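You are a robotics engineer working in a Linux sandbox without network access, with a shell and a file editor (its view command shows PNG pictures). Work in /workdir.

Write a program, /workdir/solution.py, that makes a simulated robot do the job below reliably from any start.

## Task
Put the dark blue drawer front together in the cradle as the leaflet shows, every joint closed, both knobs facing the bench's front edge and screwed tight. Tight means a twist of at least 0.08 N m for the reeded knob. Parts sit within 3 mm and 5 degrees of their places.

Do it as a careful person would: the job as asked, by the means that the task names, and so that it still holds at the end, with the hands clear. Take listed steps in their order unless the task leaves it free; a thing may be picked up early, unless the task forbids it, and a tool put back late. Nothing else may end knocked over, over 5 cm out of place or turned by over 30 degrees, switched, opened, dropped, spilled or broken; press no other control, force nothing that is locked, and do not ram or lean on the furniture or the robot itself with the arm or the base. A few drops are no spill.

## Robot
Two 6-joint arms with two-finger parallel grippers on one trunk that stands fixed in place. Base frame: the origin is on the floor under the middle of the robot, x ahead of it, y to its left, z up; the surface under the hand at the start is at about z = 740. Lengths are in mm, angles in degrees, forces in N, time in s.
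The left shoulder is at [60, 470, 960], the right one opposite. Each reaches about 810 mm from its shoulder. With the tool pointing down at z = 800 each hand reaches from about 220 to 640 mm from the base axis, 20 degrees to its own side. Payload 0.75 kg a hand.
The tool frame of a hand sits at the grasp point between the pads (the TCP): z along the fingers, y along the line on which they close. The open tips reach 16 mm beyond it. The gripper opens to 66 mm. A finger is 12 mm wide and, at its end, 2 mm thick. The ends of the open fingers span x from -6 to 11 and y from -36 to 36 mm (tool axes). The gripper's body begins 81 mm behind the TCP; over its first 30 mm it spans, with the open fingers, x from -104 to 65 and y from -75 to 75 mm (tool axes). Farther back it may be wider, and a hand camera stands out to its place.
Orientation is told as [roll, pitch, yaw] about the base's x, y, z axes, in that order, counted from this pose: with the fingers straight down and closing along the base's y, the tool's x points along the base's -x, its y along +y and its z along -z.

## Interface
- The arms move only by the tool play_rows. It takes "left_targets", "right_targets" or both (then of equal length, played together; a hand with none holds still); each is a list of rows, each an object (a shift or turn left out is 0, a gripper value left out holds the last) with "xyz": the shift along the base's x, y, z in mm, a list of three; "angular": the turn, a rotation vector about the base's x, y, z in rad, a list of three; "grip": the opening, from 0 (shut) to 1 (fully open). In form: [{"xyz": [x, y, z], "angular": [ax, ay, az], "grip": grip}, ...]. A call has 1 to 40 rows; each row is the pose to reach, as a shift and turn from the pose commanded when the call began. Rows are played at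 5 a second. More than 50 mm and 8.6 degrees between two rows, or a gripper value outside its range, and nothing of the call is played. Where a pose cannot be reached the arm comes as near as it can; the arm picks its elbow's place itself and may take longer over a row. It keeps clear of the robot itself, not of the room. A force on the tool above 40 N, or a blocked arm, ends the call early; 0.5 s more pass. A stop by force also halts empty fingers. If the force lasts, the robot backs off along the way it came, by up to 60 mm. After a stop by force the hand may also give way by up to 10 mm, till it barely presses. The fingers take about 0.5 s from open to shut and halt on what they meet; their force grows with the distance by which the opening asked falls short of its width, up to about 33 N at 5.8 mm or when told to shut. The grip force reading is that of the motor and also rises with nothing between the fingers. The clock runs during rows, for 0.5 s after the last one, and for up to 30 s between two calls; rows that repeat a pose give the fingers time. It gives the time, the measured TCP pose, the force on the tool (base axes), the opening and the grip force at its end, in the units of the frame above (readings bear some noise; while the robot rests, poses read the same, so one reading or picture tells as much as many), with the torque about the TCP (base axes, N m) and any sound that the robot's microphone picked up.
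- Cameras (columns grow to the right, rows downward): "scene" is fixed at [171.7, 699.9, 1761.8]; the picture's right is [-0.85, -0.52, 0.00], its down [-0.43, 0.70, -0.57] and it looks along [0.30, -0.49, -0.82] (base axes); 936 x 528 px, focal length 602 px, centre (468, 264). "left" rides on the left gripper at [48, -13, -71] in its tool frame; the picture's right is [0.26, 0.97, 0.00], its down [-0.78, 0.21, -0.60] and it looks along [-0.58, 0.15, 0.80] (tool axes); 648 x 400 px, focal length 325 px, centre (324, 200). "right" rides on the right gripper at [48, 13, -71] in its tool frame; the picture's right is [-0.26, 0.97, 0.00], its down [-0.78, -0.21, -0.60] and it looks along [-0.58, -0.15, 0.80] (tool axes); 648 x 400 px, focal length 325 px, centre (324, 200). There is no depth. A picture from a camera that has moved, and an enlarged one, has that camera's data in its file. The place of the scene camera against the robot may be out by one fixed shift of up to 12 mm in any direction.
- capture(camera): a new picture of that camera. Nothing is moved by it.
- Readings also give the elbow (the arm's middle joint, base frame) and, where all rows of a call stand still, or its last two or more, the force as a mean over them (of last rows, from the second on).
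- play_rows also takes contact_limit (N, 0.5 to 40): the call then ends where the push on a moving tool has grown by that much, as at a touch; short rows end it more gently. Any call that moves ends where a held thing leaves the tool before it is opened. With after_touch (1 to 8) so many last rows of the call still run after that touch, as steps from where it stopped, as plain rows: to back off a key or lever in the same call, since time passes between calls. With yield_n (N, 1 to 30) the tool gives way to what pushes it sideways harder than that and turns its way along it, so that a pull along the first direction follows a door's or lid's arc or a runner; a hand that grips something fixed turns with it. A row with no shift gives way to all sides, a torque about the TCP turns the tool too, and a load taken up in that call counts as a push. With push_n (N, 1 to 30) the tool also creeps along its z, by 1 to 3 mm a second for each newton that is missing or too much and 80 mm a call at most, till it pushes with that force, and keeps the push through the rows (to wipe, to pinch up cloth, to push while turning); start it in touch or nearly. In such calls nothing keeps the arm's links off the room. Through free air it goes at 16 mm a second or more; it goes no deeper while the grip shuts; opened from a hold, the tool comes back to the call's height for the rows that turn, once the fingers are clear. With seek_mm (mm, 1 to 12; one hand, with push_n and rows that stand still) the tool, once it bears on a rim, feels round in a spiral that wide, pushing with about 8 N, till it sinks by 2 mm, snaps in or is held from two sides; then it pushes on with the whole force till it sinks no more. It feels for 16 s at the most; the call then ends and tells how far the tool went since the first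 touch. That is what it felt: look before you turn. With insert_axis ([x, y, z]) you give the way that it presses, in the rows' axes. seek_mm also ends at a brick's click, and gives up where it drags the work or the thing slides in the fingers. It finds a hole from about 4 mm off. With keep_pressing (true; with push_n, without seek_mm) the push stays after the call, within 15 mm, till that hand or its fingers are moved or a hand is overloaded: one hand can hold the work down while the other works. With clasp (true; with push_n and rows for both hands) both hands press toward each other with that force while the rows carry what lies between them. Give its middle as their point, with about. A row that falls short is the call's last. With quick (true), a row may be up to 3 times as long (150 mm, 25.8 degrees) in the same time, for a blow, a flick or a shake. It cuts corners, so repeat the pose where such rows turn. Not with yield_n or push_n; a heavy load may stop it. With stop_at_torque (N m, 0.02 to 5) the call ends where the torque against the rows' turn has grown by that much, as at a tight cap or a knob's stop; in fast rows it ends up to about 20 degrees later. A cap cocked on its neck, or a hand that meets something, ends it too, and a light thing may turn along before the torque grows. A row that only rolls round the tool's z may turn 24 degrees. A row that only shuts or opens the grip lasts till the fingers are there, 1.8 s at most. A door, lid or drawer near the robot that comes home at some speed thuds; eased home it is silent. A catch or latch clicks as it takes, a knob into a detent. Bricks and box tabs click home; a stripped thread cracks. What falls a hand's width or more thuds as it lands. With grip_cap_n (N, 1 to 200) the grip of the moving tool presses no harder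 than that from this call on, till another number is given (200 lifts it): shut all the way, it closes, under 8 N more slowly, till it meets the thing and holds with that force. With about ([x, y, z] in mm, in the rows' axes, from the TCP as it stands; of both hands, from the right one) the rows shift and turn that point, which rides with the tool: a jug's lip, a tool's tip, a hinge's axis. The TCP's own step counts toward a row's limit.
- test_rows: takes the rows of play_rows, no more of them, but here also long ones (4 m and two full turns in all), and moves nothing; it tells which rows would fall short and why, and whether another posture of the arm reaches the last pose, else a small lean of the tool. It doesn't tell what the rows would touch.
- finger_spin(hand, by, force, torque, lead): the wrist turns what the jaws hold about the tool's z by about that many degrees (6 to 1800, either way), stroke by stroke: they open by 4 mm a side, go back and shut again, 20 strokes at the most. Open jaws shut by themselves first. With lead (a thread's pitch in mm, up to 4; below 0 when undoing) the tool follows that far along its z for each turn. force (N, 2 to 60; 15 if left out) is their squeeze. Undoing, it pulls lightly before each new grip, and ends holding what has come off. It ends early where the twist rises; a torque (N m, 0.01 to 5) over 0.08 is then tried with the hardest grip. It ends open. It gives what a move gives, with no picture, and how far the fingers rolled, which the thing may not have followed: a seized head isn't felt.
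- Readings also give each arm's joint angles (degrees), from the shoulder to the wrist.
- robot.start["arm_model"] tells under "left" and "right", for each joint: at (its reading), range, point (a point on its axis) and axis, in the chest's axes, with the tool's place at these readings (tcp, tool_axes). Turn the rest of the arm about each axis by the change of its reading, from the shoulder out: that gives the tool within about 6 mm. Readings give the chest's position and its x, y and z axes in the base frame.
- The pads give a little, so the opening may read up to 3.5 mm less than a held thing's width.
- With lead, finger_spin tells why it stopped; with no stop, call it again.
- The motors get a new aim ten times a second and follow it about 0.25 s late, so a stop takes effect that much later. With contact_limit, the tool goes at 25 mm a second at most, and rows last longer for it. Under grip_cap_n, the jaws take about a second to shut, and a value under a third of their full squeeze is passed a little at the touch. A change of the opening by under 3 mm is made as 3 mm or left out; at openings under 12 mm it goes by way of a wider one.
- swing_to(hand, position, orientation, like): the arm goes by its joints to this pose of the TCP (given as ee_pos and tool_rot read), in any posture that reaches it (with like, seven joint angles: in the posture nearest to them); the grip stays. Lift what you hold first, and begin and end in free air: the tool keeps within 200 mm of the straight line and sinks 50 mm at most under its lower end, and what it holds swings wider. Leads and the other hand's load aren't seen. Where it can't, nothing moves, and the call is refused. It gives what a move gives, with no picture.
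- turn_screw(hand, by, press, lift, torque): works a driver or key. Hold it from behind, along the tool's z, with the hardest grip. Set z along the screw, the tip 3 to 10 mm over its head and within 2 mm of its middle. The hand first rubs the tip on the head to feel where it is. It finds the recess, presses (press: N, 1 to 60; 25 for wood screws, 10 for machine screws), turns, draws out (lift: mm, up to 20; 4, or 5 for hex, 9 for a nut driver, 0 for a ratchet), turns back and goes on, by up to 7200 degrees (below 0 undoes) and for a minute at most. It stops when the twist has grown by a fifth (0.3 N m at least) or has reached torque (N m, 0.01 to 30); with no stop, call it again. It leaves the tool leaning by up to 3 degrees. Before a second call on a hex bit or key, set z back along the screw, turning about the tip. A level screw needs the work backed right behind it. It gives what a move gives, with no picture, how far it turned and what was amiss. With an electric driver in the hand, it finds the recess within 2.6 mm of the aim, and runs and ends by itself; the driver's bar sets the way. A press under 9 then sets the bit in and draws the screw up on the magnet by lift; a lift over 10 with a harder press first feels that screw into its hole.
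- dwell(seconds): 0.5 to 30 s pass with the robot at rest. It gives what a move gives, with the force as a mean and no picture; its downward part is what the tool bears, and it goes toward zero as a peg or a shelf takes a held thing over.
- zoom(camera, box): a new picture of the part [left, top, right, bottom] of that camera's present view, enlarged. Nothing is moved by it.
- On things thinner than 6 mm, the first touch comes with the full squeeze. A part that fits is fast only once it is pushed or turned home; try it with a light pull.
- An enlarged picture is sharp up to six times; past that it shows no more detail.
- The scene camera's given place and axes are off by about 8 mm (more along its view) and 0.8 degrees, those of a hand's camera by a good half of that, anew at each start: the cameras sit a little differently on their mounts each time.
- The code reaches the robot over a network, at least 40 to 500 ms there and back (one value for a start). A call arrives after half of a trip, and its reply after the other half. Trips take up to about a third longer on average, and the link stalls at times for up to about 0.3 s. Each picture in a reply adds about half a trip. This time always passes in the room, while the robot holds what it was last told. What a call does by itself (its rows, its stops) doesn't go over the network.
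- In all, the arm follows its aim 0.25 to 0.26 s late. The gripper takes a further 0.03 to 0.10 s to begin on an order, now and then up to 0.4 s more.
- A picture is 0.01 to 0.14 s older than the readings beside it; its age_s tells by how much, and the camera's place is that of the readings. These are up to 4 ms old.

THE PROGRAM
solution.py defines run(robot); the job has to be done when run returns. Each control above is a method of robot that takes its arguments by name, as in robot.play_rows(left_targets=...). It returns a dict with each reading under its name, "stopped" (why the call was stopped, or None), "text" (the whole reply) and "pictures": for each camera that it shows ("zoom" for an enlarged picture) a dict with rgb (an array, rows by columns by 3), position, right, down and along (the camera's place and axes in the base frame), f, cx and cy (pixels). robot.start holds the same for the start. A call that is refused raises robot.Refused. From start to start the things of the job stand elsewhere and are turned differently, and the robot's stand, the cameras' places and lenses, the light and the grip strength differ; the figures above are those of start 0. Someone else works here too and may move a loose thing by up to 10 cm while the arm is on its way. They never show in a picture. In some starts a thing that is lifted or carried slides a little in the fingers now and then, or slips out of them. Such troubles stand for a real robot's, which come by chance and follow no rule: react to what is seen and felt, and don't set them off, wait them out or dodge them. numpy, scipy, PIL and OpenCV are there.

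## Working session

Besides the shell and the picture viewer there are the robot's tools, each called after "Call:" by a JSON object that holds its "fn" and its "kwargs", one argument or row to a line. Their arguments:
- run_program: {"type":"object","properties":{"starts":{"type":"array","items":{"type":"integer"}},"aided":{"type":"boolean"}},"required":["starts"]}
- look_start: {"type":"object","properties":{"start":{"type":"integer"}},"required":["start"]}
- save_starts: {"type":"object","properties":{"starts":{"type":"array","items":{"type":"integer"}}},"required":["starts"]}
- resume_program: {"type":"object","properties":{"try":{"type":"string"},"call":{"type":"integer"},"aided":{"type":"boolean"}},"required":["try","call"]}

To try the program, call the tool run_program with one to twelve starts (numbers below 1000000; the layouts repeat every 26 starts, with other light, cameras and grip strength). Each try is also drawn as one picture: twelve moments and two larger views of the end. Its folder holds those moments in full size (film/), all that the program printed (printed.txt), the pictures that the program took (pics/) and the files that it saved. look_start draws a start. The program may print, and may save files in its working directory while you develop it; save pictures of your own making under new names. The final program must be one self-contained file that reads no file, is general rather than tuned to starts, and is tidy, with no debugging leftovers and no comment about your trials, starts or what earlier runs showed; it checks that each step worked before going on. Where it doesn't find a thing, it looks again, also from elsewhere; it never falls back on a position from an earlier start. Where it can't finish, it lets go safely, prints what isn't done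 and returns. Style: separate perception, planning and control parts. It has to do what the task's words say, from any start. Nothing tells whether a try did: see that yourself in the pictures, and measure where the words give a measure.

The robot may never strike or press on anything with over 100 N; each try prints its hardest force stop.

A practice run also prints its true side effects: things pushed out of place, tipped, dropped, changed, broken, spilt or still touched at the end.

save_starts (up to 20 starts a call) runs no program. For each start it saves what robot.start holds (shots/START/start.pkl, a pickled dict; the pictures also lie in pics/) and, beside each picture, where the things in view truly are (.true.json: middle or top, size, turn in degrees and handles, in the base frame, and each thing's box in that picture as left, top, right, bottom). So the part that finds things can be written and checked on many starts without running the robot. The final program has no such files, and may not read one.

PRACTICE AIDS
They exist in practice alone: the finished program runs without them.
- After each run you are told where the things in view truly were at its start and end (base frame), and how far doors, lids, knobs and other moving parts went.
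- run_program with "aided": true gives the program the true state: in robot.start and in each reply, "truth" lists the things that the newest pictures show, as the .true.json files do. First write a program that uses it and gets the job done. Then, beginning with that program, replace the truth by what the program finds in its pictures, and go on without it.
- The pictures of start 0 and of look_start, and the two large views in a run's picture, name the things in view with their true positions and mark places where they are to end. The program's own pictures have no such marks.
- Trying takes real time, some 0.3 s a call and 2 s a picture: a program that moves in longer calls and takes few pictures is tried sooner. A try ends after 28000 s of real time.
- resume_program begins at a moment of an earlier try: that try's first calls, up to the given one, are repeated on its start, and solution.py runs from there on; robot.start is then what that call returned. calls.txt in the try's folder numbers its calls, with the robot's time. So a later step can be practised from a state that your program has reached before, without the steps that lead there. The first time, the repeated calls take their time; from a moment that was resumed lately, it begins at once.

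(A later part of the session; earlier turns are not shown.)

Call:
{"fn": "run_program", "kwargs": {
  "starts": [14,15,16,17,18,19,20,21,22,23,24,25],
  "aided": true
}}

```text
start 14: the program ran to its end; ended at 1288 s after 918 calls; force stops 1, the hardest at 40 N; side effects: none; picture: runs/022_start14/film.png
truly, at the start (base frame, mm): frame rail middle [394.0, 23.0, 762.0], turned -90.0 degrees; frame rail middle [326.0, 55.0, 750.0], turned -91.0 degrees; frame stile middle [315.0, 367.0, 750.0], turned -8.0 degrees; frame muntin middle [462.0, 421.0, 750.0], turned -24.0 degrees; frame stile middle [562.0, 315.0, 750.0], turned 4.0 degrees; infill panel middle [371.0, -278.0, 760.0], turned 96.0 degrees; infill panel middle [603.0, -169.0, 757.0], turned -60.0 degrees; reeded knob middle [391.0, 595.0, 754.0], turned -68.0 degrees; reeded knob middle [561.0, -328.0, 754.0], turned 48.0 degrees; leaflet middle [770.0, 338.0, 873.0], turned -86.0 degrees
truly, at the end (base frame, mm): frame rail middle [471.0, 91.0, 774.0], turned -90.0 degrees; frame rail middle [472.0, 91.0, 920.0], turned -90.0 degrees; frame stile middle [472.0, 249.0, 847.0], turned -90.0 degrees; frame muntin middle [472.0, 91.0, 847.0], turned -90.0 degrees; frame stile middle [472.0, -66.0, 847.0], turned 90.0 degrees; infill panel middle [465.0, 13.0, 846.0], turned 90.0 degrees; infill panel middle [465.0, 171.0, 846.0], turned -90.0 degrees; reeded knob middle [453.0, 171.0, 846.0], turned 88.0 degrees; reeded knob middle [453.0, 13.0, 846.0], turned 90.0 degrees
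Setback: the upright isn't where it should be
Setback: the rail isn't where it should be
Setback: the right arm can't reach
The drawer front is done.

start 15: the program ran to its end; ended at 777 s after 383 calls; force stops 0; side effects: front knob1 on the floor; picture: runs/022_start15/film.png
truly, at the start (base frame, mm): frame rail middle [384.0, 45.0, 762.0], turned -91.0 degrees; frame rail middle [327.0, 87.0, 750.0], turned -91.0 degrees; frame stile middle [314.0, 416.0, 750.0], turned 3.0 degrees; frame muntin middle [397.0, 408.0, 750.0], turned -2.0 degrees; frame stile middle [481.0, 432.0, 750.0], turned -9.0 degrees; infill panel middle [612.0, -183.0, 757.0], turned 12.0 degrees; infill panel middle [599.0, 39.0, 750.0], turned -83.0 degrees; reeded knob middle [461.0, 557.0, 754.0], turned 83.0 degrees; reeded knob middle [354.0, -406.0, 754.0], turned 179.0 degrees; leaflet middle [695.0, 476.0, 873.0], turned -108.0 degrees
truly, at the end (base frame, mm): frame rail middle [472.0, 89.0, 774.0], turned -90.0 degrees; frame rail middle [327.0, 87.0, 750.0], turned -91.0 degrees; frame stile middle [472.0, 247.0, 847.0], turned -90.0 degrees; frame muntin middle [397.0, 408.0, 750.0], turned -2.0 degrees; frame stile middle [472.0, -69.0, 847.0], turned 90.0 degrees; infill panel middle [612.0, -183.0, 757.0], turned 12.0 degrees; infill panel middle [373.0, 656.0, 753.0], turned -72.0 degrees; reeded knob middle [354.0, -406.0, 754.0], turned 179.0 degrees; leaflet middle [566.0, 721.0, 873.0], turned -176.0 degrees
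Setback: the upright isn't where it should be
Setback: the panel isn't where it should be
Setback: not found: knob
Setback: not found: knob
Setback: not found: knob
Setback: not found: knob
Setback: not found: knob
Not done: muntin, left panel, right panel, top rail, left knob, right knob

start 16: the program ran to its end; ended at 1039 s after 699 calls; force stops 0; side effects: none; picture: runs/022_start16/film.png
truly, at the start (base frame, mm): frame rail middle [393.0, 62.0, 762.0], turned -94.0 degrees; frame rail middle [313.0, 112.0, 750.0], turned -92.0 degrees; frame stile middle [343.0, 397.0, 750.0], turned -3.0 degrees; frame muntin middle [421.0, 447.0, 750.0], turned -7.0 degrees; frame stile middle [533.0, 366.0, 750.0], turned 15.0 degrees; infill panel middle [365.0, -213.0, 764.0], turned -90.0 degrees; infill panel middle [570.0, -189.0, 761.0], turned 100.0 degrees; reeded knob middle [468.0, 593.0, 754.0], turned -141.0 degrees; reeded knob middle [327.0, -321.0, 754.0], turned -168.0 degrees; leaflet middle [735.0, 353.0, 873.0], turned -78.0 degrees
truly, at the end (base frame, mm): frame rail middle [472.0, 91.0, 774.0], turned -90.0 degrees; frame rail middle [472.0, 91.0, 920.0], turned -90.0 degrees; frame stile middle [472.0, -67.0, 847.0], turned 90.0 degrees; frame muntin middle [472.0, 91.0, 847.0], turned -90.0 degrees; frame stile middle [472.0, 249.0, 847.0], turned -90.0 degrees; infill panel middle [466.0, 13.0, 846.0], turned -90.0 degrees; infill panel middle [466.0, 171.0, 846.0], turned 90.0 degrees; reeded knob middle [453.0, 171.0, 846.0], turned -90.0 degrees; reeded knob middle [453.0, 13.0, 846.0], turned 90.0 degrees
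Setback: the rail isn't where it should be
The drawer front is done.

start 17: the program ran to its end; ended at 1216 s after 662 calls; force stops 0; side effects: front knob2 is still touched; picture: runs/022_start17/film.png
truly, at the start (base frame, mm): frame rail middle [600.0, 159.0, 762.0], turned 74.0 degrees; frame rail middle [365.0, 112.0, 750.0], turned -95.0 degrees; frame stile middle [320.0, 387.0, 750.0], turned 0.0 degrees; frame muntin middle [393.0, 400.0, 750.0], turned -7.0 degrees; frame stile middle [522.0, 445.0, 750.0], turned 6.0 degrees; infill panel middle [354.0, -201.0, 764.0], turned 10.0 degrees; infill panel middle [592.0, -159.0, 758.0], turned 104.0 degrees; reeded knob middle [439.0, 533.0, 754.0], turned -100.0 degrees; reeded knob middle [402.0, -359.0, 754.0], turned -5.0 degrees
truly, at the end (base frame, mm): frame rail middle [471.0, 89.0, 774.0], turned 90.0 degrees; frame rail middle [471.0, 89.0, 920.0], turned -90.0 degrees; frame stile middle [472.0, -68.0, 847.0], turned 90.0 degrees; frame muntin middle [471.0, 89.0, 847.0], turned -90.0 degrees; frame stile middle [471.0, 247.0, 847.0], turned -90.0 degrees; infill panel middle [465.0, 9.0, 846.0], turned -90.0 degrees; infill panel middle [465.0, 167.0, 846.0], turned 90.0 degrees; reeded knob middle [453.0, 167.0, 846.0], turned -93.0 degrees; reeded knob middle [305.0, -474.0, 1028.0], turned 59.0 degrees
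Setback: the upright isn't where it should be
Setback: the upright isn't where it should be
Setback: there is no way for the left arm
Setback: the knob isn't where it should be
Setback: there is no room to lay the knob down
Setback: there is no room to lay the knob down
Setback: there is no room to lay the knob down
Setback: there is no room to lay the knob down
Not done: right knob

start 18: the program ran to its end; ended at 1634 s after 1063 calls; force stops 1, the hardest at 40 N; side effects: none; picture: runs/022_start18/film.png
truly, at the start (base frame, mm): frame rail middle [389.0, 127.0, 762.0], turned -90.0 degrees; frame rail middle [320.0, 105.0, 750.0], turned -93.0 degrees; frame stile middle [307.0, 418.0, 750.0], turned 0.0 degrees; frame muntin middle [391.0, 420.0, 750.0], turned 10.0 degrees; frame stile middle [491.0, 388.0, 750.0], turned -1.0 degrees; infill panel middle [460.0, -204.0, 764.0], turned 4.0 degrees; infill panel middle [615.0, 53.0, 750.0], turned 130.0 degrees; reeded knob middle [322.0, 531.0, 754.0], turned 39.0 degrees; reeded knob middle [331.0, -314.0, 754.0], turned -2.0 degrees; leaflet middle [675.0, 398.0, 873.0], turned -100.0 degrees
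truly, at the end (base frame, mm): frame rail middle [472.0, 90.0, 774.0], turned -90.0 degrees; frame rail middle [471.0, 90.0, 920.0], turned -90.0 degrees; frame stile middle [472.0, -67.0, 847.0], turned 90.0 degrees; frame muntin middle [472.0, 90.0, 847.0], turned 90.0 degrees; frame stile middle [471.0, 247.0, 847.0], turned -90.0 degrees; infill panel middle [466.0, 12.0, 846.0], turned 90.0 degrees; infill panel middle [466.0, 169.0, 846.0], turned -90.0 degrees; reeded knob middle [453.0, 169.0, 846.0], turned 89.0 degrees; reeded knob middle [453.0, 12.0, 846.0], turned 91.0 degrees; leaflet middle [645.0, 426.0, 873.0], turned -99.0 degrees
Setback: the arm was stopped: stopped in row 21 (left hand): the force on the tool passed its limit at 40 N (the readings are from after the stop); the commanded pose is now the measured one
Setback: the panel isn't where it should be
Setback: the panel isn't where it should be
Setback: the panel isn't where it should be
Setback: the knob isn't where it should be
The drawer front is done.

start 19: the program ran to its end; ended at 1173 s after 811 calls; force stops 0; side effects: none; picture: runs/022_start19/film.png
truly, at the start (base frame, mm): frame rail middle [387.0, 94.0, 762.0], turned -93.0 degrees; frame rail middle [321.0, 118.0, 750.0], turned -88.0 degrees; frame stile middle [330.0, 432.0, 750.0], turned 9.0 degrees; frame muntin middle [404.0, 407.0, 750.0], turned 0.0 degrees; frame stile middle [483.0, 393.0, 750.0], turned -4.0 degrees; infill panel middle [395.0, -183.0, 764.0], turned 77.0 degrees; infill panel middle [613.0, -118.0, 750.0], turned 97.0 degrees; reeded knob middle [439.0, 603.0, 754.0], turned 174.0 degrees; reeded knob middle [398.0, -341.0, 754.0], turned -59.0 degrees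; leaflet middle [644.0, 482.0, 873.0], turned -84.0 degrees
truly, at the end (base frame, mm): frame rail middle [472.0, 91.0, 774.0], turned -90.0 degrees; frame rail middle [472.0, 91.0, 920.0], turned -90.0 degrees; frame stile middle [472.0, -66.0, 847.0], turned 90.0 degrees; frame muntin middle [472.0, 91.0, 847.0], turned -90.0 degrees; frame stile middle [472.0, 249.0, 847.0], turned -90.0 degrees; infill panel middle [466.0, 12.0, 846.0], turned 90.0 degrees; infill panel middle [466.0, 170.0, 846.0], turned 90.0 degrees; reeded knob middle [453.0, 170.0, 846.0], turned 90.0 degrees; reeded knob middle [453.0, 12.0, 846.0], turned -90.0 degrees; leaflet middle [644.0, 482.0, 873.0], turned -84.0 degrees
The drawer front is done.

start 20: the program ran to its end; ended at 957 s after 693 calls; force stops 0; side effects: none; picture: runs/022_start20/film.png
truly, at the start (base frame, mm): frame rail middle [394.0, -3.0, 762.0], turned -91.0 degrees; frame rail middle [324.0, 2.0, 750.0], turned -94.0 degrees; frame stile middle [318.0, 274.0, 750.0], turned 3.0 degrees; frame muntin middle [416.0, 267.0, 750.0], turned 1.0 degrees; frame stile middle [507.0, 285.0, 750.0], turned 6.0 degrees; infill panel middle [365.0, -313.0, 764.0], turned -90.0 degrees; infill panel middle [462.0, -470.0, 750.0], turned -22.0 degrees; reeded knob middle [511.0, 437.0, 754.0], turned -14.0 degrees; reeded knob middle [587.0, -122.0, 754.0], turned 123.0 degrees; leaflet middle [653.0, 363.0, 873.0], turned -90.0 degrees
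truly, at the end (base frame, mm): frame rail middle [472.0, -11.0, 774.0], turned -90.0 degrees; frame rail middle [472.0, -11.0, 920.0], turned -90.0 degrees; frame stile middle [472.0, 146.0, 847.0], turned -90.0 degrees; frame muntin middle [472.0, -11.0, 847.0], turned -90.0 degrees; frame stile middle [472.0, -169.0, 847.0], turned 90.0 degrees; infill panel middle [466.0, -91.0, 846.0], turned -90.0 degrees; infill panel middle [466.0, 67.0, 846.0], turned -90.0 degrees; reeded knob middle [453.0, 67.0, 846.0], turned -90.0 degrees; reeded knob middle [453.0, -91.0, 846.0], turned -90.0 degrees; leaflet middle [653.0, 363.0, 873.0], turned -90.0 degrees
The drawer front is done.

start 21: the program ran to its end; ended at 1312 s after 835 calls; force stops 0; side effects: none; picture: runs/022_start21/film.png
truly, at the start (base frame, mm): frame rail middle [395.0, 8.0, 762.0], turned -88.0 degrees; frame rail middle [319.0, 68.0, 750.0], turned -89.0 degrees; frame stile middle [311.0, 355.0, 750.0], turned 4.0 degrees; frame muntin middle [401.0, 299.0, 750.0], turned -13.0 degrees; frame stile middle [485.0, 354.0, 750.0], turned 6.0 degrees; infill panel middle [409.0, -350.0, 759.0], turned -39.0 degrees; infill panel middle [600.0, -136.0, 750.0], turned 83.0 degrees; reeded knob middle [339.0, 466.0, 754.0], turned -54.0 degrees; reeded knob middle [578.0, -353.0, 754.0], turned -40.0 degrees; leaflet middle [713.0, 336.0, 873.0], turned -77.0 degrees
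truly, at the end (base frame, mm): frame rail middle [472.0, 41.0, 774.0], turned -90.0 degrees; frame rail middle [472.0, 42.0, 920.0], turned -90.0 degrees; frame stile middle [472.0, -116.0, 847.0], turned 90.0 degrees; frame muntin middle [472.0, 41.0, 847.0], turned -90.0 degrees; frame stile middle [472.0, 199.0, 847.0], turned -90.0 degrees; infill panel middle [466.0, -36.0, 846.0], turned -90.0 degrees; infill panel middle [466.0, 121.0, 846.0], turned 90.0 degrees; reeded knob middle [453.0, 121.0, 846.0], turned -90.0 degrees; reeded knob middle [453.0, -36.0, 846.0], turned -90.0 degrees
Setback: the upright isn't where it should be
Setback: there is no way for the right arm
Setback: the rail isn't where it should be
Setback: the knob isn't where it should be
The drawer front is done.

start 22: the program ran to its end; ended at 767 s after 430 calls; force stops 0; side effects: none; picture: runs/022_start22/film.png
truly, at the start (base frame, mm): frame rail middle [387.0, 83.0, 762.0], turned -91.0 degrees; frame rail middle [316.0, 51.0, 750.0], turned -90.0 degrees; frame stile middle [314.0, 365.0, 750.0], turned -5.0 degrees; frame muntin middle [398.0, 365.0, 750.0], turned 9.0 degrees; frame stile middle [499.0, 415.0, 750.0], turned 7.0 degrees; infill panel middle [365.0, -213.0, 764.0], turned -90.0 degrees; infill panel middle [603.0, 58.0, 750.0], turned -171.0 degrees; reeded knob middle [378.0, 576.0, 754.0], turned 165.0 degrees; reeded knob middle [419.0, -369.0, 754.0], turned 92.0 degrees; leaflet middle [706.0, 469.0, 873.0], turned -94.0 degrees
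truly, at the end (base frame, mm): frame rail middle [471.0, 90.0, 774.0], turned -90.0 degrees; frame rail middle [316.0, 51.0, 750.0], turned -90.0 degrees; frame stile middle [471.0, -68.0, 847.0], turned 90.0 degrees; frame muntin middle [471.0, 70.0, 851.0], turned -90.0 degrees; frame stile middle [471.0, 247.0, 847.0], turned -90.0 degrees; infill panel middle [365.0, -213.0, 764.0], turned -90.0 degrees; infill panel middle [421.0, 165.0, 783.0], turned -180.0 degrees; reeded knob middle [378.0, 576.0, 754.0], turned 165.0 degrees; reeded knob middle [419.0, -369.0, 754.0], turned 92.0 degrees
Setback: the panel isn't where it should be
Setback: the panel isn't where it should be
Setback: the hand doesn't get to the upright
Setback: the upright isn't where it should be
Setback: not found: upright
Setback: not found: upright
Setback: not found: upright
Not done: muntin, left panel, right panel, top rail, left knob, right knob

start 23: the program ran to its end; ended at 589 s after 421 calls; force stops 0; side effects: none; picture: runs/022_start23/film.png
truly, at the start (base frame, mm): frame rail middle [411.0, -13.0, 762.0], turned -90.0 degrees; frame rail middle [336.0, 0.0, 750.0], turned -89.0 degrees; frame stile middle [322.0, 303.0, 750.0], turned 4.0 degrees; frame muntin middle [428.0, 277.0, 750.0], turned -4.0 degrees; frame stile middle [533.0, 311.0, 750.0], turned 0.0 degrees; infill panel middle [353.0, -293.0, 764.0], turned 12.0 degrees; infill panel middle [533.0, -38.0, 759.0], turned -96.0 degrees; reeded knob middle [393.0, 507.0, 754.0], turned -58.0 degrees; reeded knob middle [511.0, -404.0, 754.0], turned 102.0 degrees
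truly, at the end (base frame, mm): frame rail middle [424.0, -13.0, 764.0], turned -90.0 degrees; frame rail middle [472.0, -11.0, 774.0], turned -90.0 degrees; frame stile middle [472.0, -168.0, 847.0], turned 90.0 degrees; frame muntin middle [472.0, -11.0, 847.0], turned -90.0 degrees; frame stile middle [472.0, 147.0, 847.0], turned -90.0 degrees; infill panel middle [466.0, 68.0, 846.0], turned -90.0 degrees; infill panel middle [466.0, -91.0, 846.0], turned -90.0 degrees; reeded knob middle [393.0, 507.0, 754.0], turned -58.0 degrees; reeded knob middle [511.0, -404.0, 754.0], turned 102.0 degrees
Setback: no part for the top rail can be taken
Setback: no part for the top rail can be taken
Setback: no part for the top rail can be taken
Setback: no part for the top rail can be taken
Setback: no part for the top rail can be taken
Setback: no part for the top rail can be taken
Setback: no part for the top rail can be taken
Not done: top rail, left knob, right knob

start 24: the program ran to its end; ended at 455 s after 243 calls; force stops 0; side effects: none; picture: runs/022_start24/film.png
truly, at the start (base frame, mm): frame rail middle [394.0, 118.0, 762.0], turned -85.0 degrees; frame rail middle [320.0, 106.0, 750.0], turned -89.0 degrees; frame stile middle [315.0, 426.0, 750.0], turned 1.0 degrees; frame muntin middle [403.0, 399.0, 750.0], turned 0.0 degrees; frame stile middle [475.0, 386.0, 750.0], turned -3.0 degrees; infill panel middle [419.0, -188.0, 764.0], turned 70.0 degrees; infill panel middle [606.0, -174.0, 758.0], turned -35.0 degrees; reeded knob middle [478.0, 506.0, 754.0], turned 159.0 degrees; reeded knob middle [411.0, -347.0, 754.0], turned 102.0 degrees; leaflet middle [721.0, 341.0, 873.0], turned -71.0 degrees
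truly, at the end (base frame, mm): frame rail middle [394.0, 118.0, 762.0], turned -85.0 degrees; frame rail middle [320.0, 106.0, 750.0], turned -89.0 degrees; frame stile middle [315.0, 426.0, 750.0], turned 1.0 degrees; frame muntin middle [403.0, 399.0, 750.0], turned 0.0 degrees; frame stile middle [475.0, 386.0, 750.0], turned -3.0 degrees; infill panel middle [419.0, -188.0, 764.0], turned 70.0 degrees; infill panel middle [606.0, -174.0, 758.0], turned -35.0 degrees; reeded knob middle [478.0, 506.0, 754.0], turned 159.0 degrees; reeded knob middle [411.0, -347.0, 754.0], turned 102.0 degrees
Setback: not found: rail, panel, upright, cradle
Setback: not found: rail, panel, upright, cradle
Setback: not found: rail, panel, upright, cradle
Setback: not found: rail, panel, upright, cradle
Setback: not found: rail, panel, upright, cradle
Setback: not found: rail, panel, upright, cradle
Setback: not found: rail, panel, upright, cradle
Not done: bottom rail, left stile, right stile, muntin, left panel, right panel, top rail, left knob, right knob

start 25: the program ran to its end; ended at 1042 s after 767 calls; force stops 0; side effects: none; picture: runs/022_start25/film.png
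truly, at the start (base frame, mm): frame rail middle [460.0, 58.0, 762.0], turned 94.0 degrees; frame rail middle [375.0, 105.0, 750.0], turned -88.0 degrees; frame stile middle [373.0, 394.0, 750.0], turned -1.0 degrees; frame muntin middle [484.0, 393.0, 750.0], turned 16.0 degrees; frame stile middle [641.0, 321.0, 750.0], turned 21.0 degrees; infill panel middle [415.0, -213.0, 764.0], turned -90.0 degrees; infill panel middle [664.0, -210.0, 757.0], turned 48.0 degrees; reeded knob middle [503.0, 503.0, 754.0], turned -25.0 degrees; reeded knob middle [375.0, -323.0, 754.0], turned -97.0 degrees
truly, at the end (base frame, mm): frame rail middle [522.0, 91.0, 774.0], turned 90.0 degrees; frame rail middle [522.0, 91.0, 920.0], turned -90.0 degrees; frame stile middle [522.0, 249.0, 847.0], turned -90.0 degrees; frame muntin middle [522.0, 91.0, 847.0], turned -90.0 degrees; frame stile middle [522.0, -66.0, 847.0], turned 90.0 degrees; infill panel middle [516.0, 13.0, 846.0], turned 90.0 degrees; infill panel middle [516.0, 171.0, 846.0], turned -90.0 degrees; reeded knob middle [503.0, 503.0, 754.0], turned -25.0 degrees; reeded knob middle [503.0, 13.0, 846.0], turned -91.0 degrees
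Setback: the upright isn't where it should be
Setback: the upright isn't where it should be
Setback: the panel isn't where it should be
Setback: the knob isn't where it should be
Setback: the knob isn't where it should be
Setback: the knob isn't where it should be
Setback: the knob isn't where it should be
Not done: left knob
```

```bash
cd /workdir; cat br.sh lg.sh; W=230 ./br.sh 022 | head -330
```

```text
#!/bin/bash
# br.sh NNN: brief logs of a batch
for d in /workdir/runs/$1_start*; do echo "== $(basename $d)"; grep '^\[' $d/log.txt | grep "${G:-SETBACK\|RESEAT\|STEADY\|PICK\|PASS\|LAY\|INSERT\|!\|GONE\|survey\|TIGHT\|PRESS\|INSPECT\|END\|CRASH}" | sed -E 's/ at\[.*\] cost/ c/; s/ q \[[^]]*\]//; s/(survey tied [0-9]+ of [0-9]+).*(\[[^]]*\] [0-9]+s)/\1 \2/' | cut -c1-${W:-200}; done
#!/bin/bash
# lg.sh dir [pattern]: the log without tracebacks
grep -v '^ \|^$\|^<' /workdir/runs/$1/log.txt | grep -v checkpoint | cut -c1-${W:-170}
== 022_start14
[11 10] survey tied 8 of 8 ['knob'] 17s
[21 39] survey tied 14 of 14 [] 8s
[28 63] PICK rail 100 left w20 c 0.4 bottom rail
[36 76] INSERT bottom rail left cost 0.1
[60 99] PICK upright 27 left w45 c 0.5 left stile
[71 119] INSERT left stile left cost 0.0
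[100 148] PICK upright 21 left w45 c 2.2 right stile
[108 170]   ! play_rows stopped in row 6 (left hand): the held thing left the tool; the commanded pose is now the measured one | stopped in row 6 (left hand): the held thing left the tool; the commanded pose is now the measured on
[108 170] SETBACK Lost("the upright isn't where it should be") ['fill', 'pick', 'glide', 'follow']
[123 193] survey tied 8 of 8 [] 2s
[126 201] PICK upright 295 left w45 c 2.3 right stile
[134 215] PASS upright 295 w20 c 0.5 [351.2  67.6 865.3]
[148 237] INSERT right stile right cost 0.0
[198 286] PICK upright 14 left w45 c 0.2 muntin
[208 305] INSERT muntin left cost 0.1
[241 336] PICK panel 105 right w5 c 0.4 right panel
[249 351] INSERT right panel right cost 0.1
[283 388] PICK panel 156 right w5 c 2.7 left panel
[292 405] PASS panel 156 w8 c 0.5 [368.4 104.7 868.5]
[307 436] INSERT left panel left cost 0.2
[344 473] PICK rail 7 right w45 c 2.7 top rail
[353 489] PASS rail 7 w20 c 0.2 [348.6 -23.9 880. ]
[368 520] INSERT top rail left cost 0.0
[440 593] PICK knob 70 left w30 c 0.3 left knob
[449 610] INSERT left knob left cost 0.2
[488 661] TIGHTEN left knob
[489 668] STEADY right w20 c 1.9
[557 766] TIGHT False
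[576 787] TIGHT False
[594 807] TIGHT False
[610 825] TIGHT False
[627 844] TIGHT False
[643 862] TIGHT False
[662 882] TIGHT True
[674 904] INSPECT [] [] 0.2 [ 0.3  0.6 -0.9] [-2.1  1.8  0.6] [-0.1 -0.9 -1.3] [-0.7 -0.5 -0.3] [-2.   1.  -0.3] [ 0.  -1.5 -1.8] [-0.2 -1.4 -0.3] [-0.5 -2.4 -1.3]
[675 906] PICK knob 287 right w30 c 2.0 right knob
[685 917] INSERT right knob right cost 1.8
[711 953] TIGHTEN right knob
[712 957] STEADY left w20 c 0.3
[726 994] SETBACK Lost("the rail isn't where it should be") ['tighten', 'steady', 'close_on']
[730 1004] INSPECT [] ['bottom rail', 'left stile', 'right stile', 'muntin', 'left panel', 'right panel', 'top rail', 'left knob', 'right knob'] 15.0 [-0.7 -0.8 -0.6] [-8.4 -0.7 -0.8] [-6.9 -1.5  0.3] [-6.1 -3.  -0.6] [-8.7  0.2 -
[731 1005] TIGHTEN right knob
[733 1020] STEADY right w20 c 0.6
[766 1062]   ! play_rows stopped in row 16 (left hand): the held thing left the tool; the commanded pose is now the measured one | stopped in row 16 (left hand): the held thing left the tool; the commanded pose is now the measured
[771 1067]   ! play_rows stopped in row 4 (left hand): the force on the tool passed its limit at 40 N (the readings are from after the stop); the commanded pose is now the measured one | stops so far: 1, the hardest at 40 N stoppe
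[776 1074] SETBACK Setback("the right arm can't reach") ['tighten', 'release', 'open_and_leave', 'glide', 'line']
[780 1087] INSPECT [] ['top rail', 'right knob'] 3.1 [ 1.   0.2 -0.2] [-0.6  0.9 -1.2] [-1.5  0.2  1.4] [-0.7 -0.8  0.1] [-0.4  2.2 -1.1] [-1.3 -2.1 -0.2] [-3.1 -0.2 -0.3] [ 1.1 -0.3 -2.9] [-7.1  1.3 -1.4]
[781 1088] TIGHTEN right knob
[782 1092] STEADY left w20 c 0.3
[881 1229] TIGHT False
[902 1252] TIGHT True
[914 1274] INSPECT [] [] 0.1 [-0.9  0.5  0.9] [-0.5  0.7  1. ] [1.1 0.5 0.5] [-0.4  0.6  1.4] [-1.3  3.4  0.5] [ 0.3 -1.8  0.4] [-0.1  0.3  0.1] [-0.5  2.2 -1.2] [-0.3  1.7 -1.3]
[918 1288] END The drawer front is done.
== 022_start15
[11 14] survey tied 8 of 8 [] 11s
[15 34] SETBACK Lost("the upright isn't where it should be") ['take_stock', 'identify', 'expect']
[30 61] survey tied 8 of 8 [] 2s
[33 71] PICK rail 10 left w20 c 0.3 bottom rail
[42 89] INSERT bottom rail left cost 0.1
[89 141] PICK upright 151 left w45 c 0.5 left stile
[99 161] INSERT left stile left cost 0.3
[133 205] PICK upright 130 left w45 c 2.0 right stile
[141 222] PASS upright 130 w20 c 0.4 [347.4  12.9 876.7]
[157 260] INSERT right stile right cost 0.0
[186 298] PICK panel 16 left w5 c 8.6 None
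[196 314] LAY panel 16 [384.7 624.5 744. ] cost 1.2
[200 331]   ! play_rows None | heard: thud, thud, thud
[206 339] SETBACK Lost("the panel isn't where it should be") ['fill', 'clear_away', 'move_aside', 'lay_down', 'find', 'expect']
[221 365] survey tied 8 of 8 ['knob'] 9s
[231 388] survey tied 14 of 14 ['knob'] 9s
[241 416] survey tied 20 of 20 ['knob'] 9s
[241 416] SETBACK Setback('not found: knob') ['take_stock', 'survey']
[256 448] survey tied 8 of 8 ['knob'] 8s
[266 471] survey tied 14 of 14 ['knob'] 7s
[276 496] survey tied 20 of 20 ['knob'] 10s
[276 496] SETBACK Setback('not found: knob') ['take_stock', 'survey']
[291 528] survey tied 8 of 8 ['knob'] 9s
[301 552] survey tied 14 of 14 ['knob'] 8s
[311 579] survey tied 20 of 20 ['knob'] 11s
[311 579] SETBACK Setback('not found: knob') ['take_stock', 'survey']
[326 612] survey tied 8 of 8 ['knob'] 9s
[336 636] survey tied 14 of 14 ['knob'] 10s
[346 665] survey tied 20 of 20 ['knob'] 14s
[346 665] SETBACK Setback('not found: knob') ['take_stock', 'survey']
[361 702] survey tied 8 of 8 ['knob'] 8s
[371 725] survey tied 14 of 14 ['knob'] 10s
[381 754] survey tied 20 of 20 ['knob'] 15s
[381 754] SETBACK Setback('not found: knob') ['take_stock', 'survey']
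[383 776] END Not done: muntin, left panel, right panel, top rail, left knob, right knob
== 022_start16
[11 11] survey tied 8 of 8 [] 6s
[16 27] PICK rail 11 left w20 c 0.3 bottom rail
[25 43]   ! play_rows stopped in row 6 (left hand): the held thing left the tool; the commanded pose is now the measured one | stopped in row 6 (left hand): the held thing left the tool; the commanded pose is now the measured one
[25 43] SETBACK Lost("the rail isn't where it should be") ['fill', 'pick', 'glide', 'follow']
[40 66] survey tied 8 of 8 [] 2s
[41 70] PICK rail 142 left w20 c 0.3 bottom rail
[50 82] INSERT bottom rail left cost 0.1
[86 113] PICK upright 31 left w45 c 0.4 left stile
[98 135] INSERT left stile left cost 0.1
[125 162] PICK upright 37 left w45 c 2.2 right stile
[133 179] PASS upright 37 w20 c 0.5 [376.3  19.2 888.4]
[147 203] INSERT right stile right cost 0.0
[177 232] PICK upright 24 left w45 c 0.2 muntin
[185 248] INSERT muntin left cost 0.3
[219 282] PICK panel 129 right w5 c 0.4 right panel
[227 298] INSERT right panel right cost 0.2
[260 334] PICK panel 132 right w5 c 2.3 left panel
[270 350] PASS panel 132 w8 c 0.4 [336.6  80.4 900.8]
[285 379] INSERT left panel left cost 0.2
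[323 414] PICK rail 17 right w45 c 3.4 top rail
[331 428] PASS rail 17 w20 c 0.8 [401.8  42.9 891. ]
[347 455] INSERT top rail left cost 0.0
[388 498] PICK knob 84 left w30 c 0.2 left knob
[396 514] INSERT left knob left cost 0.1
[419 549] TIGHTEN left knob
[420 556] STEADY right w20 c 1.7
[472 668] TIGHT True
[484 692] INSPECT [] [] 0.3 [ 1.1 -0.5 -0.4] [ 0.6 -1.3  0.7] [ 0.2 -0.8 -0.3] [ 1.  -2.1  0.3] [ 1.3  0.1 -0.7] [ 1.3 -0.2 -1. ] [ 0.3 -2.   0.1] [-0.6 -2.1 -0.8]
[485 694] PICK knob 134 right w30 c 6.1 right knob
[495 706] LAY knob 134 [365.8  48.  740. ] cost 2.8
[505 724] PICK knob 134 left w30 c 2.3 right knob
[518 748] INSERT right knob left cost 1.9
[544 782] TIGHTEN right knob
[546 799] STEADY left w20 c 0.4
[666 979] TIGHT False
[684 1000] TIGHT True
[696 1025] INSPECT [] [] 1.7 [ 0.2 -0.8 -0.2] [ 0.9 -0.7  0.1] [2.  0.3 1.7] [-2.2 -1.1  0.4] [ 2.   0.5 -1.5] [ 1.6  0.5 -0.5] [ 1.7  0.5 -0.3] [ 0.4 -1.5 -1.8] [ 0.4  1.3 -1.2]
[699 1039] END The drawer front is done.
== 022_start17
[11 14] survey tied 8 of 8 [] 9s
[20 46] PICK rail 128 left w20 c 2.7 bottom rail
[28 62] INSERT bottom rail left cost 0.1
[60 104] PICK upright 139 left w45 c 0.4 left stile
[67 124]   ! play_rows stopped in row 6 (left hand): the held thing left the tool; the commanded pose is now the measured one | stopped in row 6 (left hand): the held thing left the tool; the commanded pose is now the measured one
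[67 124] SETBACK Lost("the upright isn't where it should be") ['fill', 'pick', 'glide', 'follow']
[82 151] survey tied 8 of 8 [] 2s
[85 162] PICK upright 152 left w45 c 0.4 left stile
[93 180] INSERT left stile left cost 0.1
[121 223] PICK upright 134 left w45 c 2.2 right stile
[130 239] PASS upright 134 w20 c 0.5 [339.7   2.5 888.3]
[146 277] INSERT right stile right cost 0.0
[190 336] PICK upright 141 left w45 c 0.2 muntin
[192 343] SETBACK Lost("the upright isn't where it should be") ['fill', 'pick', 'close_on', 'find', 'expect']
[207 370] survey tied 8 of 8 [] 1s
[208 376] PICK upright 160 left w45 c 0.2 muntin
[217 391] INSERT muntin left cost 0.1
[247 437] PICK panel 11 right w5 c 0.4 right panel
[255 455] INSERT right panel right cost 0.1
[300 524] PICK panel 14 right w5 c 2.6 left panel
[310 544] PASS panel 14 w8 c 0.5 [367.5  86.3 918.1]
[313 556] SETBACK Setback('there is no way for the left arm') ['fill', 'deliver', 'pass_on', 'travel']
[314 558] PASS panel 14 w8 c 0.5 [422.3  60.4 921.6]
[328 583] INSERT left panel left cost 0.2
[368 644] PICK rail 125 right w45 c 3.5 top rail
[379 670] PASS rail 125 w20 c 0.2 [378.9  82.4 881.1]
[395 710] INSERT top rail left cost 0.0
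[489 837] PICK knob 80 left w30 c 0.2 left knob
[497 854] INSERT left knob left cost 0.1
[526 915] TIGHTEN left knob
[527 922] STEADY right w20 c 1.9
[612 1098] TIGHT True
[624 1124] INSPECT [] [] 2.4 [-0.9 -0.8  0.4] [-0.1 -0.3  1. ] [-1.3 -1.2  1.1] [-1.  -1.5  0.8] [-0.2 -0.1 -1. ] [-0.2 -1.9 -0.1] [-2.4 -0.8  1.2] [-1.1 -2.1 -0.9]
[625 1126] PICK knob 123 right w30 c 6.0 right knob
[632 1140]   ! play_rows stopped in row 6 (right hand): the held thing left the tool; the commanded pose is now the measured one | stopped in row 6 (right hand): the held thing left the tool; the commanded pose is now the measured
[632 1140] SETBACK Lost("the knob isn't where it should be") ['fill', 'pick', 'glide', 'follow']
[647 1166] survey tied 4 of 8 [] 2s
[648 1172] PICK knob 195 right w30 c 6.5 right knob
[656 1186] SETBACK Setback('there is no room to lay the knob down') ['fill', 'deliver', 'move_aside']
[657 1192] SETBACK Setback('there is no room to lay the knob down') ['deliver', 'move_aside']
[658 1197] SETBACK Setback('there is no room to lay the knob down') ['deliver', 'move_aside']
[659 1203] SETBACK Setback('there is no room to lay the knob down') []
[662 1215] END Not done: right knob
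== 022_start18
[11 12] survey tied 7 of 8 [] 8s
[18 38] PICK rail 124 left w20 c 0.3 bottom rail
[26 51] INSERT bottom rail left cost 0.1
[28 55]     look rail 124 d0.0/0.1 78/111 73/76  GONE ['upright 29'] ERR [ 0.7 16.4 -1.3]
[119 162] survey tied 7 of 8 [] 1s
[122 170] PICK upright 135 left w45 c 0.7 left stile
[130 186] INSERT left stile left cost 0.2
[165 227] PICK panel 11 left w5 c 9.1 None
[175 246] LAY panel 11 [444.8 596.3 744. ] cost 1.1
[176 255]   ! play_rows stopped in row 21 (left hand): the force on the tool passed its limit at 40 N (the readings are from after the stop); the commanded pose is now the measured one | stops so far: 1, the hardest at 40 N stoppe
[176 255] SETBACK Setback('the arm was stopped: stopped in row 21 (left hand): the force on the tool passed its limit at 40 N (t ['fill', 'clear_away', 'move_aside', 'lay_down', 'travel', 'follow']
[177 256] LAY panel 11 [451.7 626.3 744. ] cost 1.2
[188 284] PICK upright 24 left w45 c 2.2 right stile
[197 297] PASS upright 24 w20 c 0.4 [427.6  43.4 863.3]
[212 329] INSERT right stile right cost 0.0
[248 368] PICK upright 17 left w45 c 0.3 muntin
[256 384] INSERT muntin left cost 0.1
[288 431] PICK panel 11 left w5 c 0.1 left panel
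[290 445] SETBACK Lost("the panel isn't where it should be") ['fill', 'pick', 'close_on', 'find', 'expect']
[305 472] survey tied 8 of 8 [] 6s
[306 481] PICK panel 144 left w5 c 0.2 left panel
[314 498] INSERT left panel left cost 0.1
[315 503]   ! play_rows stopped in row 10 (left hand): the held thing left the tool; the commanded pose is now the measured one | stops so far: 1, the hardest at 40 N stopped in row 10 (left hand): the held thing left the tool; th
[315 503] SETBACK Lost("the panel isn't where it should be") ['fill', 'deliver', 'insert', 'travel', 'follow']
[330 526] survey tied 8 of 8 [] 2s
[331 530] PICK panel 196 left w5 c 0.2 left panel
[338 548]   ! play_rows stopped in row 6 (left hand): the held thing left the tool; the commanded pose is now the measured one | stops so far: 1, the hardest at 40 N stopped in row 6 (left hand): the held thing left the tool; the 
[338 548] SETBACK Lost("the panel isn't where it should be") ['fill', 'pick', 'glide', 'follow']
[353 571] survey tied 8 of 8 [] 2s
[354 575] PICK panel 205 left w5 c 0.2 left panel
[363 593] INSERT left panel left cost 0.1
[399 634]     look panel 205 d0.7/4.6 67/90 72/75  GONE ['knob 127'] ERR [-2.1 -8.1  7.7]
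[430 684] survey tied 8 of 8 [] 6s
[431 692] PICK panel 8 right w5 c 0.5 right panel
[440 707] INSERT right panel right cost 0.3
[485 760] PICK rail 120 right w45 c 3.0 top rail
[495 777] PASS rail 120 w20 c 0.3 [397.7 -10.1 927. ]
[509 801] INSERT top rail left cost 0.0
[555 858] PICK knob 254 left w30 c 0.3 left knob
[563 874] INSERT left knob left cost 0.1
[588 916] TIGHTEN left knob
[589 923] STEADY right w20 c 1.9
[675 1079] TIGHT True
[687 1102] INSPECT [] [] 1.8 [-0.9 -0.8 -0.4] [-0.9 -1.2  1.2] [-1.2 -1.6 -0.8] [-1.  -0.6  0.5] [-0.1  0.3 -0.3] [-0.2 -2.  -1.2] [-1.8 -2.1  0.8] [-1.4 -1.8 -0.5]
[688 1104] PICK knob 187 right w30 c 6.1 right knob
[696 1117] LAY knob 187 [315.1 -17.5 740. ] cost 2.3
[706 1135] PICK knob 187 left w30 c 1.8 right knob
[715 1155] INSERT right knob left cost 1.5
[758 1204] SETBACK Lost("the knob isn't where it should be") ['fill', 'deliver', 'insert', 'fit', 'find', 'expect']
[759 1207] TIGHTEN right knob
[763 1232] STEADY left w20 c 0.3
[858 1396] TIGHT False
[877 1420] TIGHT False
[888 1434] TIGHT True
[900 1460] INSPECT ['top rail'] ['top rail'] 4.1 [-0.1 -1.  -0.2] [-2.   0.4  0.5] [-2.8 -2.4  0.7] [-2.  -1.4  1.3] [-1.1  1.2 -0.5] [-2.8 -2.  -0.8] [-4.1  3.7 10.5] [-2.2 -0.2 -0.5] [-3.1 -0.5 -0.5]
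[901 1462] RESEAT top rail
[1060 1620] INSPECT [] [] 0.9 [ 0.7 -0.5 -0.3] [-0.3  0.   1.4] [ 0.4 -0.7 -0. ] [-2.5 -1.8  0.8] [ 0.2  1.4 -0.8] [-0.4 -1.  -0.8] [-0.9 -1.   0.8] [-0.3  1.7 -0.2] [-1.  -0.1 -0.3]
[1063 1634] END The drawer front is done.
== 022_start19
[11 11] survey tied 8 of 8 [] 18s
[20 45] PICK rail 124 left w20 c 0.3 bottom rail
[29 62] INSERT bottom rail left cost 0.1
[69 102] PICK upright 135 left w45 c 0.5 left stile
[79 124] INSERT left stile left cost 0.0
[107 161] PICK upright 27 left w45 c 2.1 right stile
[118 180] PASS upright 27 w20 c 0.4 [382.2  43.8 865. ]
[134 213] INSERT right stile right cost 0.0
[165 252] PICK upright 129 left w45 c 0.3 muntin
[173 267] INSERT muntin left cost 0.0
[201 299] PICK panel 127 right w5 c 0.4 right panel
[209 315] INSERT right panel right cost 0.2
[277 393] PICK panel 20 right w5 c 3.0 left panel
[286 409] PASS panel 20 w8 c 0.5 [356.   91.  910.7]
[300 430] INSERT left panel left cost 0.2
[334 467] PICK rail 8 right w45 c 3.1 top rail
[342 481] PASS rail 8 w20 c 0.3 [375.6 -91.9 912.4]
[358 510] INSERT top rail left cost 0.0
[433 584] PICK knob 178 left w30 c 0.3 left knob
[441 602] INSERT left knob left cost 0.1
[500 671] TIGHTEN left knob
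[501 679] STEADY right w20 c 1.9
[598 820] TIGHT False
[618 843] TIGHT False
[626 853] TIGHT True
[638 878] INSPECT [] [] 1.2 [-0.4 -0.6 -0.6] [ 1.  -0.7  0.9] [-0.5 -1.  -0.7] [-0.7 -0.9 -0.5] [-0.6 -0.1 -0.7] [ 0.3 -2.7 -1.1] [-1.2 -1.5  0.7] [-0.6 -2.2 -0.3]
[639 880] PICK knob 235 right w30 c 6.0 right knob
[649 892] LAY knob 235 [305.4  -2.3 740. ] cost 2.6
[659 909] PICK knob 235 left w30 c 2.3 right knob
[669 928] INSERT right knob left cost 2.0
[695 961] TIGHTEN right knob
[697 977] STEADY left w20 c 0.3
[796 1137] TIGHT True
[808 1160] INSPECT [] [] 0.1 [-0.4  0.6  0.4] [0.2 0.6 1.1] [0.  0.7 0.7] [0.1 0.3 0.8] [-0.9  1.9 -0.1] [-0.4 -1.3 -0.2] [-0.1  0.8  0.1] [-0.3  0.  -0.4] [-0.7  0.7 -1.2]
[811 1172] END The drawer front is done.
== 022_start20
[11 10] survey tied 8 of 8 [] 13s
[16 32] PICK rail 13 right w20 c 1.4 bottom rail
[26 51] INSERT bottom rail right cost 0.6
[69 86] PICK knob 161 right w30 c 7.1 None
[77 97] LAY knob 161 [ 570.4 -510.2  740. ] cost 1.1
[87 112] PICK upright 118 left w45 c 0.7 left stile
[95 128] INSERT left stile left cost 0.0
[125 162] PICK upright 111 left w45 c 2.6 right stile
[134 179] PASS upright 111 w20 c 0.3 [335.3  33.8 860.2]
[151 209] INSERT right stile right cost 0.0
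[182 238] PICK upright 104 left w45 c 0.7 muntin
[190 254] INSERT muntin left cost 0.3
[232 291] PICK panel 19 right w5 c 0.1 right panel
[240 307] INSERT right panel right cost 0.1
[275 352] PICK panel 16 right w5 c 0.9 left panel
[283 366] INSERT left panel right cost 0.6
[323 413] PICK rail 7 right w45 c 3.4 top rail
[331 425] PASS rail 7 w20 c 1.7 [444.9  19.3 959.3]
[345 445] INSERT top rail left cost 0.2
[394 486] PICK knob 161 right w30 c 0.6 right knob
[403 501] INSERT right knob right cost 0.5
[426 533] TIGHTEN right knob
[427 537] STEADY left w20 c 1.0
[517 668] TIGHT False
[533 685] TIGHT False
[549 701] TIGHT False
[558 710] TIGHT True
[570 734] INSPECT [] [] 0.5 [-0.4  0.4 -0.1] [-0.8  0.9 -0.7] [0.2 1.2 1.3] [-0.5  1.3  0.5] [ 0.3  1.  -0.9] [-1.1  0.5 -0.1] [-0.5  1.5  0.6] [-2.   1.2 -0.3]
[571 736] PICK knob 72 left w30 c 0.8 left knob
[579 745] INSERT left knob left cost 0.6
[602 777] TIGHTEN left knob
[603 784] STEADY right w20 c 1.3
[678 919] TIGHT True
[690 946] INSPECT [] [] 0.3 [-0.2 -0.6 -0.2] [ 1.6 -0.8 -0.4] [0.1 0.  1.2] [-2.3  0.4  1. ] [ 0.1 -0.4 -0.3] [-0.5 -1.5 -0.4] [-0.3 -1.4  0.6] [-0.5 -1.2 -1.7] [-0.8 -1.4 -0.9]
[693 957] END The drawer front is done.
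== 022_start21
[11 12] survey tied 8 of 8 [] 11s
[16 35] PICK rail 82 left w20 c 0.8 bottom rail
[25 52] INSERT bottom rail left cost 0.4
[58 86] PICK upright 36 left w45 c 0.3 left stile
[65 102]   ! play_rows stopped in row 6 (left hand): the held thing left the tool; the commanded pose is now the measured one | stopped in row 6 (left hand): the held thing left the tool; the commanded pose is now the measured one
[65 102] SETBACK Lost("the upright isn't where it should be") ['fill', 'pick', 'glide', 'follow']
[80 125] survey tied 8 of 8 [] 1s
[83 133] PICK upright 125 left w45 c 0.3 left stile
[91 148] INSERT left stile left cost 0.1
[174 227] PICK upright 29 left w45 c 1.9 right stile
[184 241] PASS upright 29 w20 c 0.3 [357.7 -52.3 870.2]
[187 256] SETBACK Setback('there is no way for the right arm') ['fill', 'deliver', 'pass_on', 'travel']
[188 258] PASS upright 29 w20 c 0.3 [406.3  20.6 874.5]
[202 279] INSERT right stile right cost 0.0
[231 319] PICK upright 22 left w45 c 0.3 muntin
[240 345] INSERT muntin left cost 0.1
[270 379] PICK panel 15 right w5 c 0.3 right panel
[278 393] INSERT right panel right cost 0.0
[321 450] PICK panel 85 right w5 c 3.1 left panel
[331 467] PASS panel 85 w8 c 0.5 [421.8  52.  916.9]
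[348 511] INSERT left panel left cost 0.3
[390 557] PICK rail 7 right w45 c 3.1 top rail
[398 581]   ! play_rows stopped in row 6 (right hand): the held thing left the tool; the commanded pose is now the measured one | stopped in row 6 (right hand): the held thing left the tool; the commanded pose is now the measured 
[398 581] SETBACK Lost("the rail isn't where it should be") ['fill', 'pick', 'glide', 'follow']
[413 606] survey tied 7 of 8 [] 2s
```

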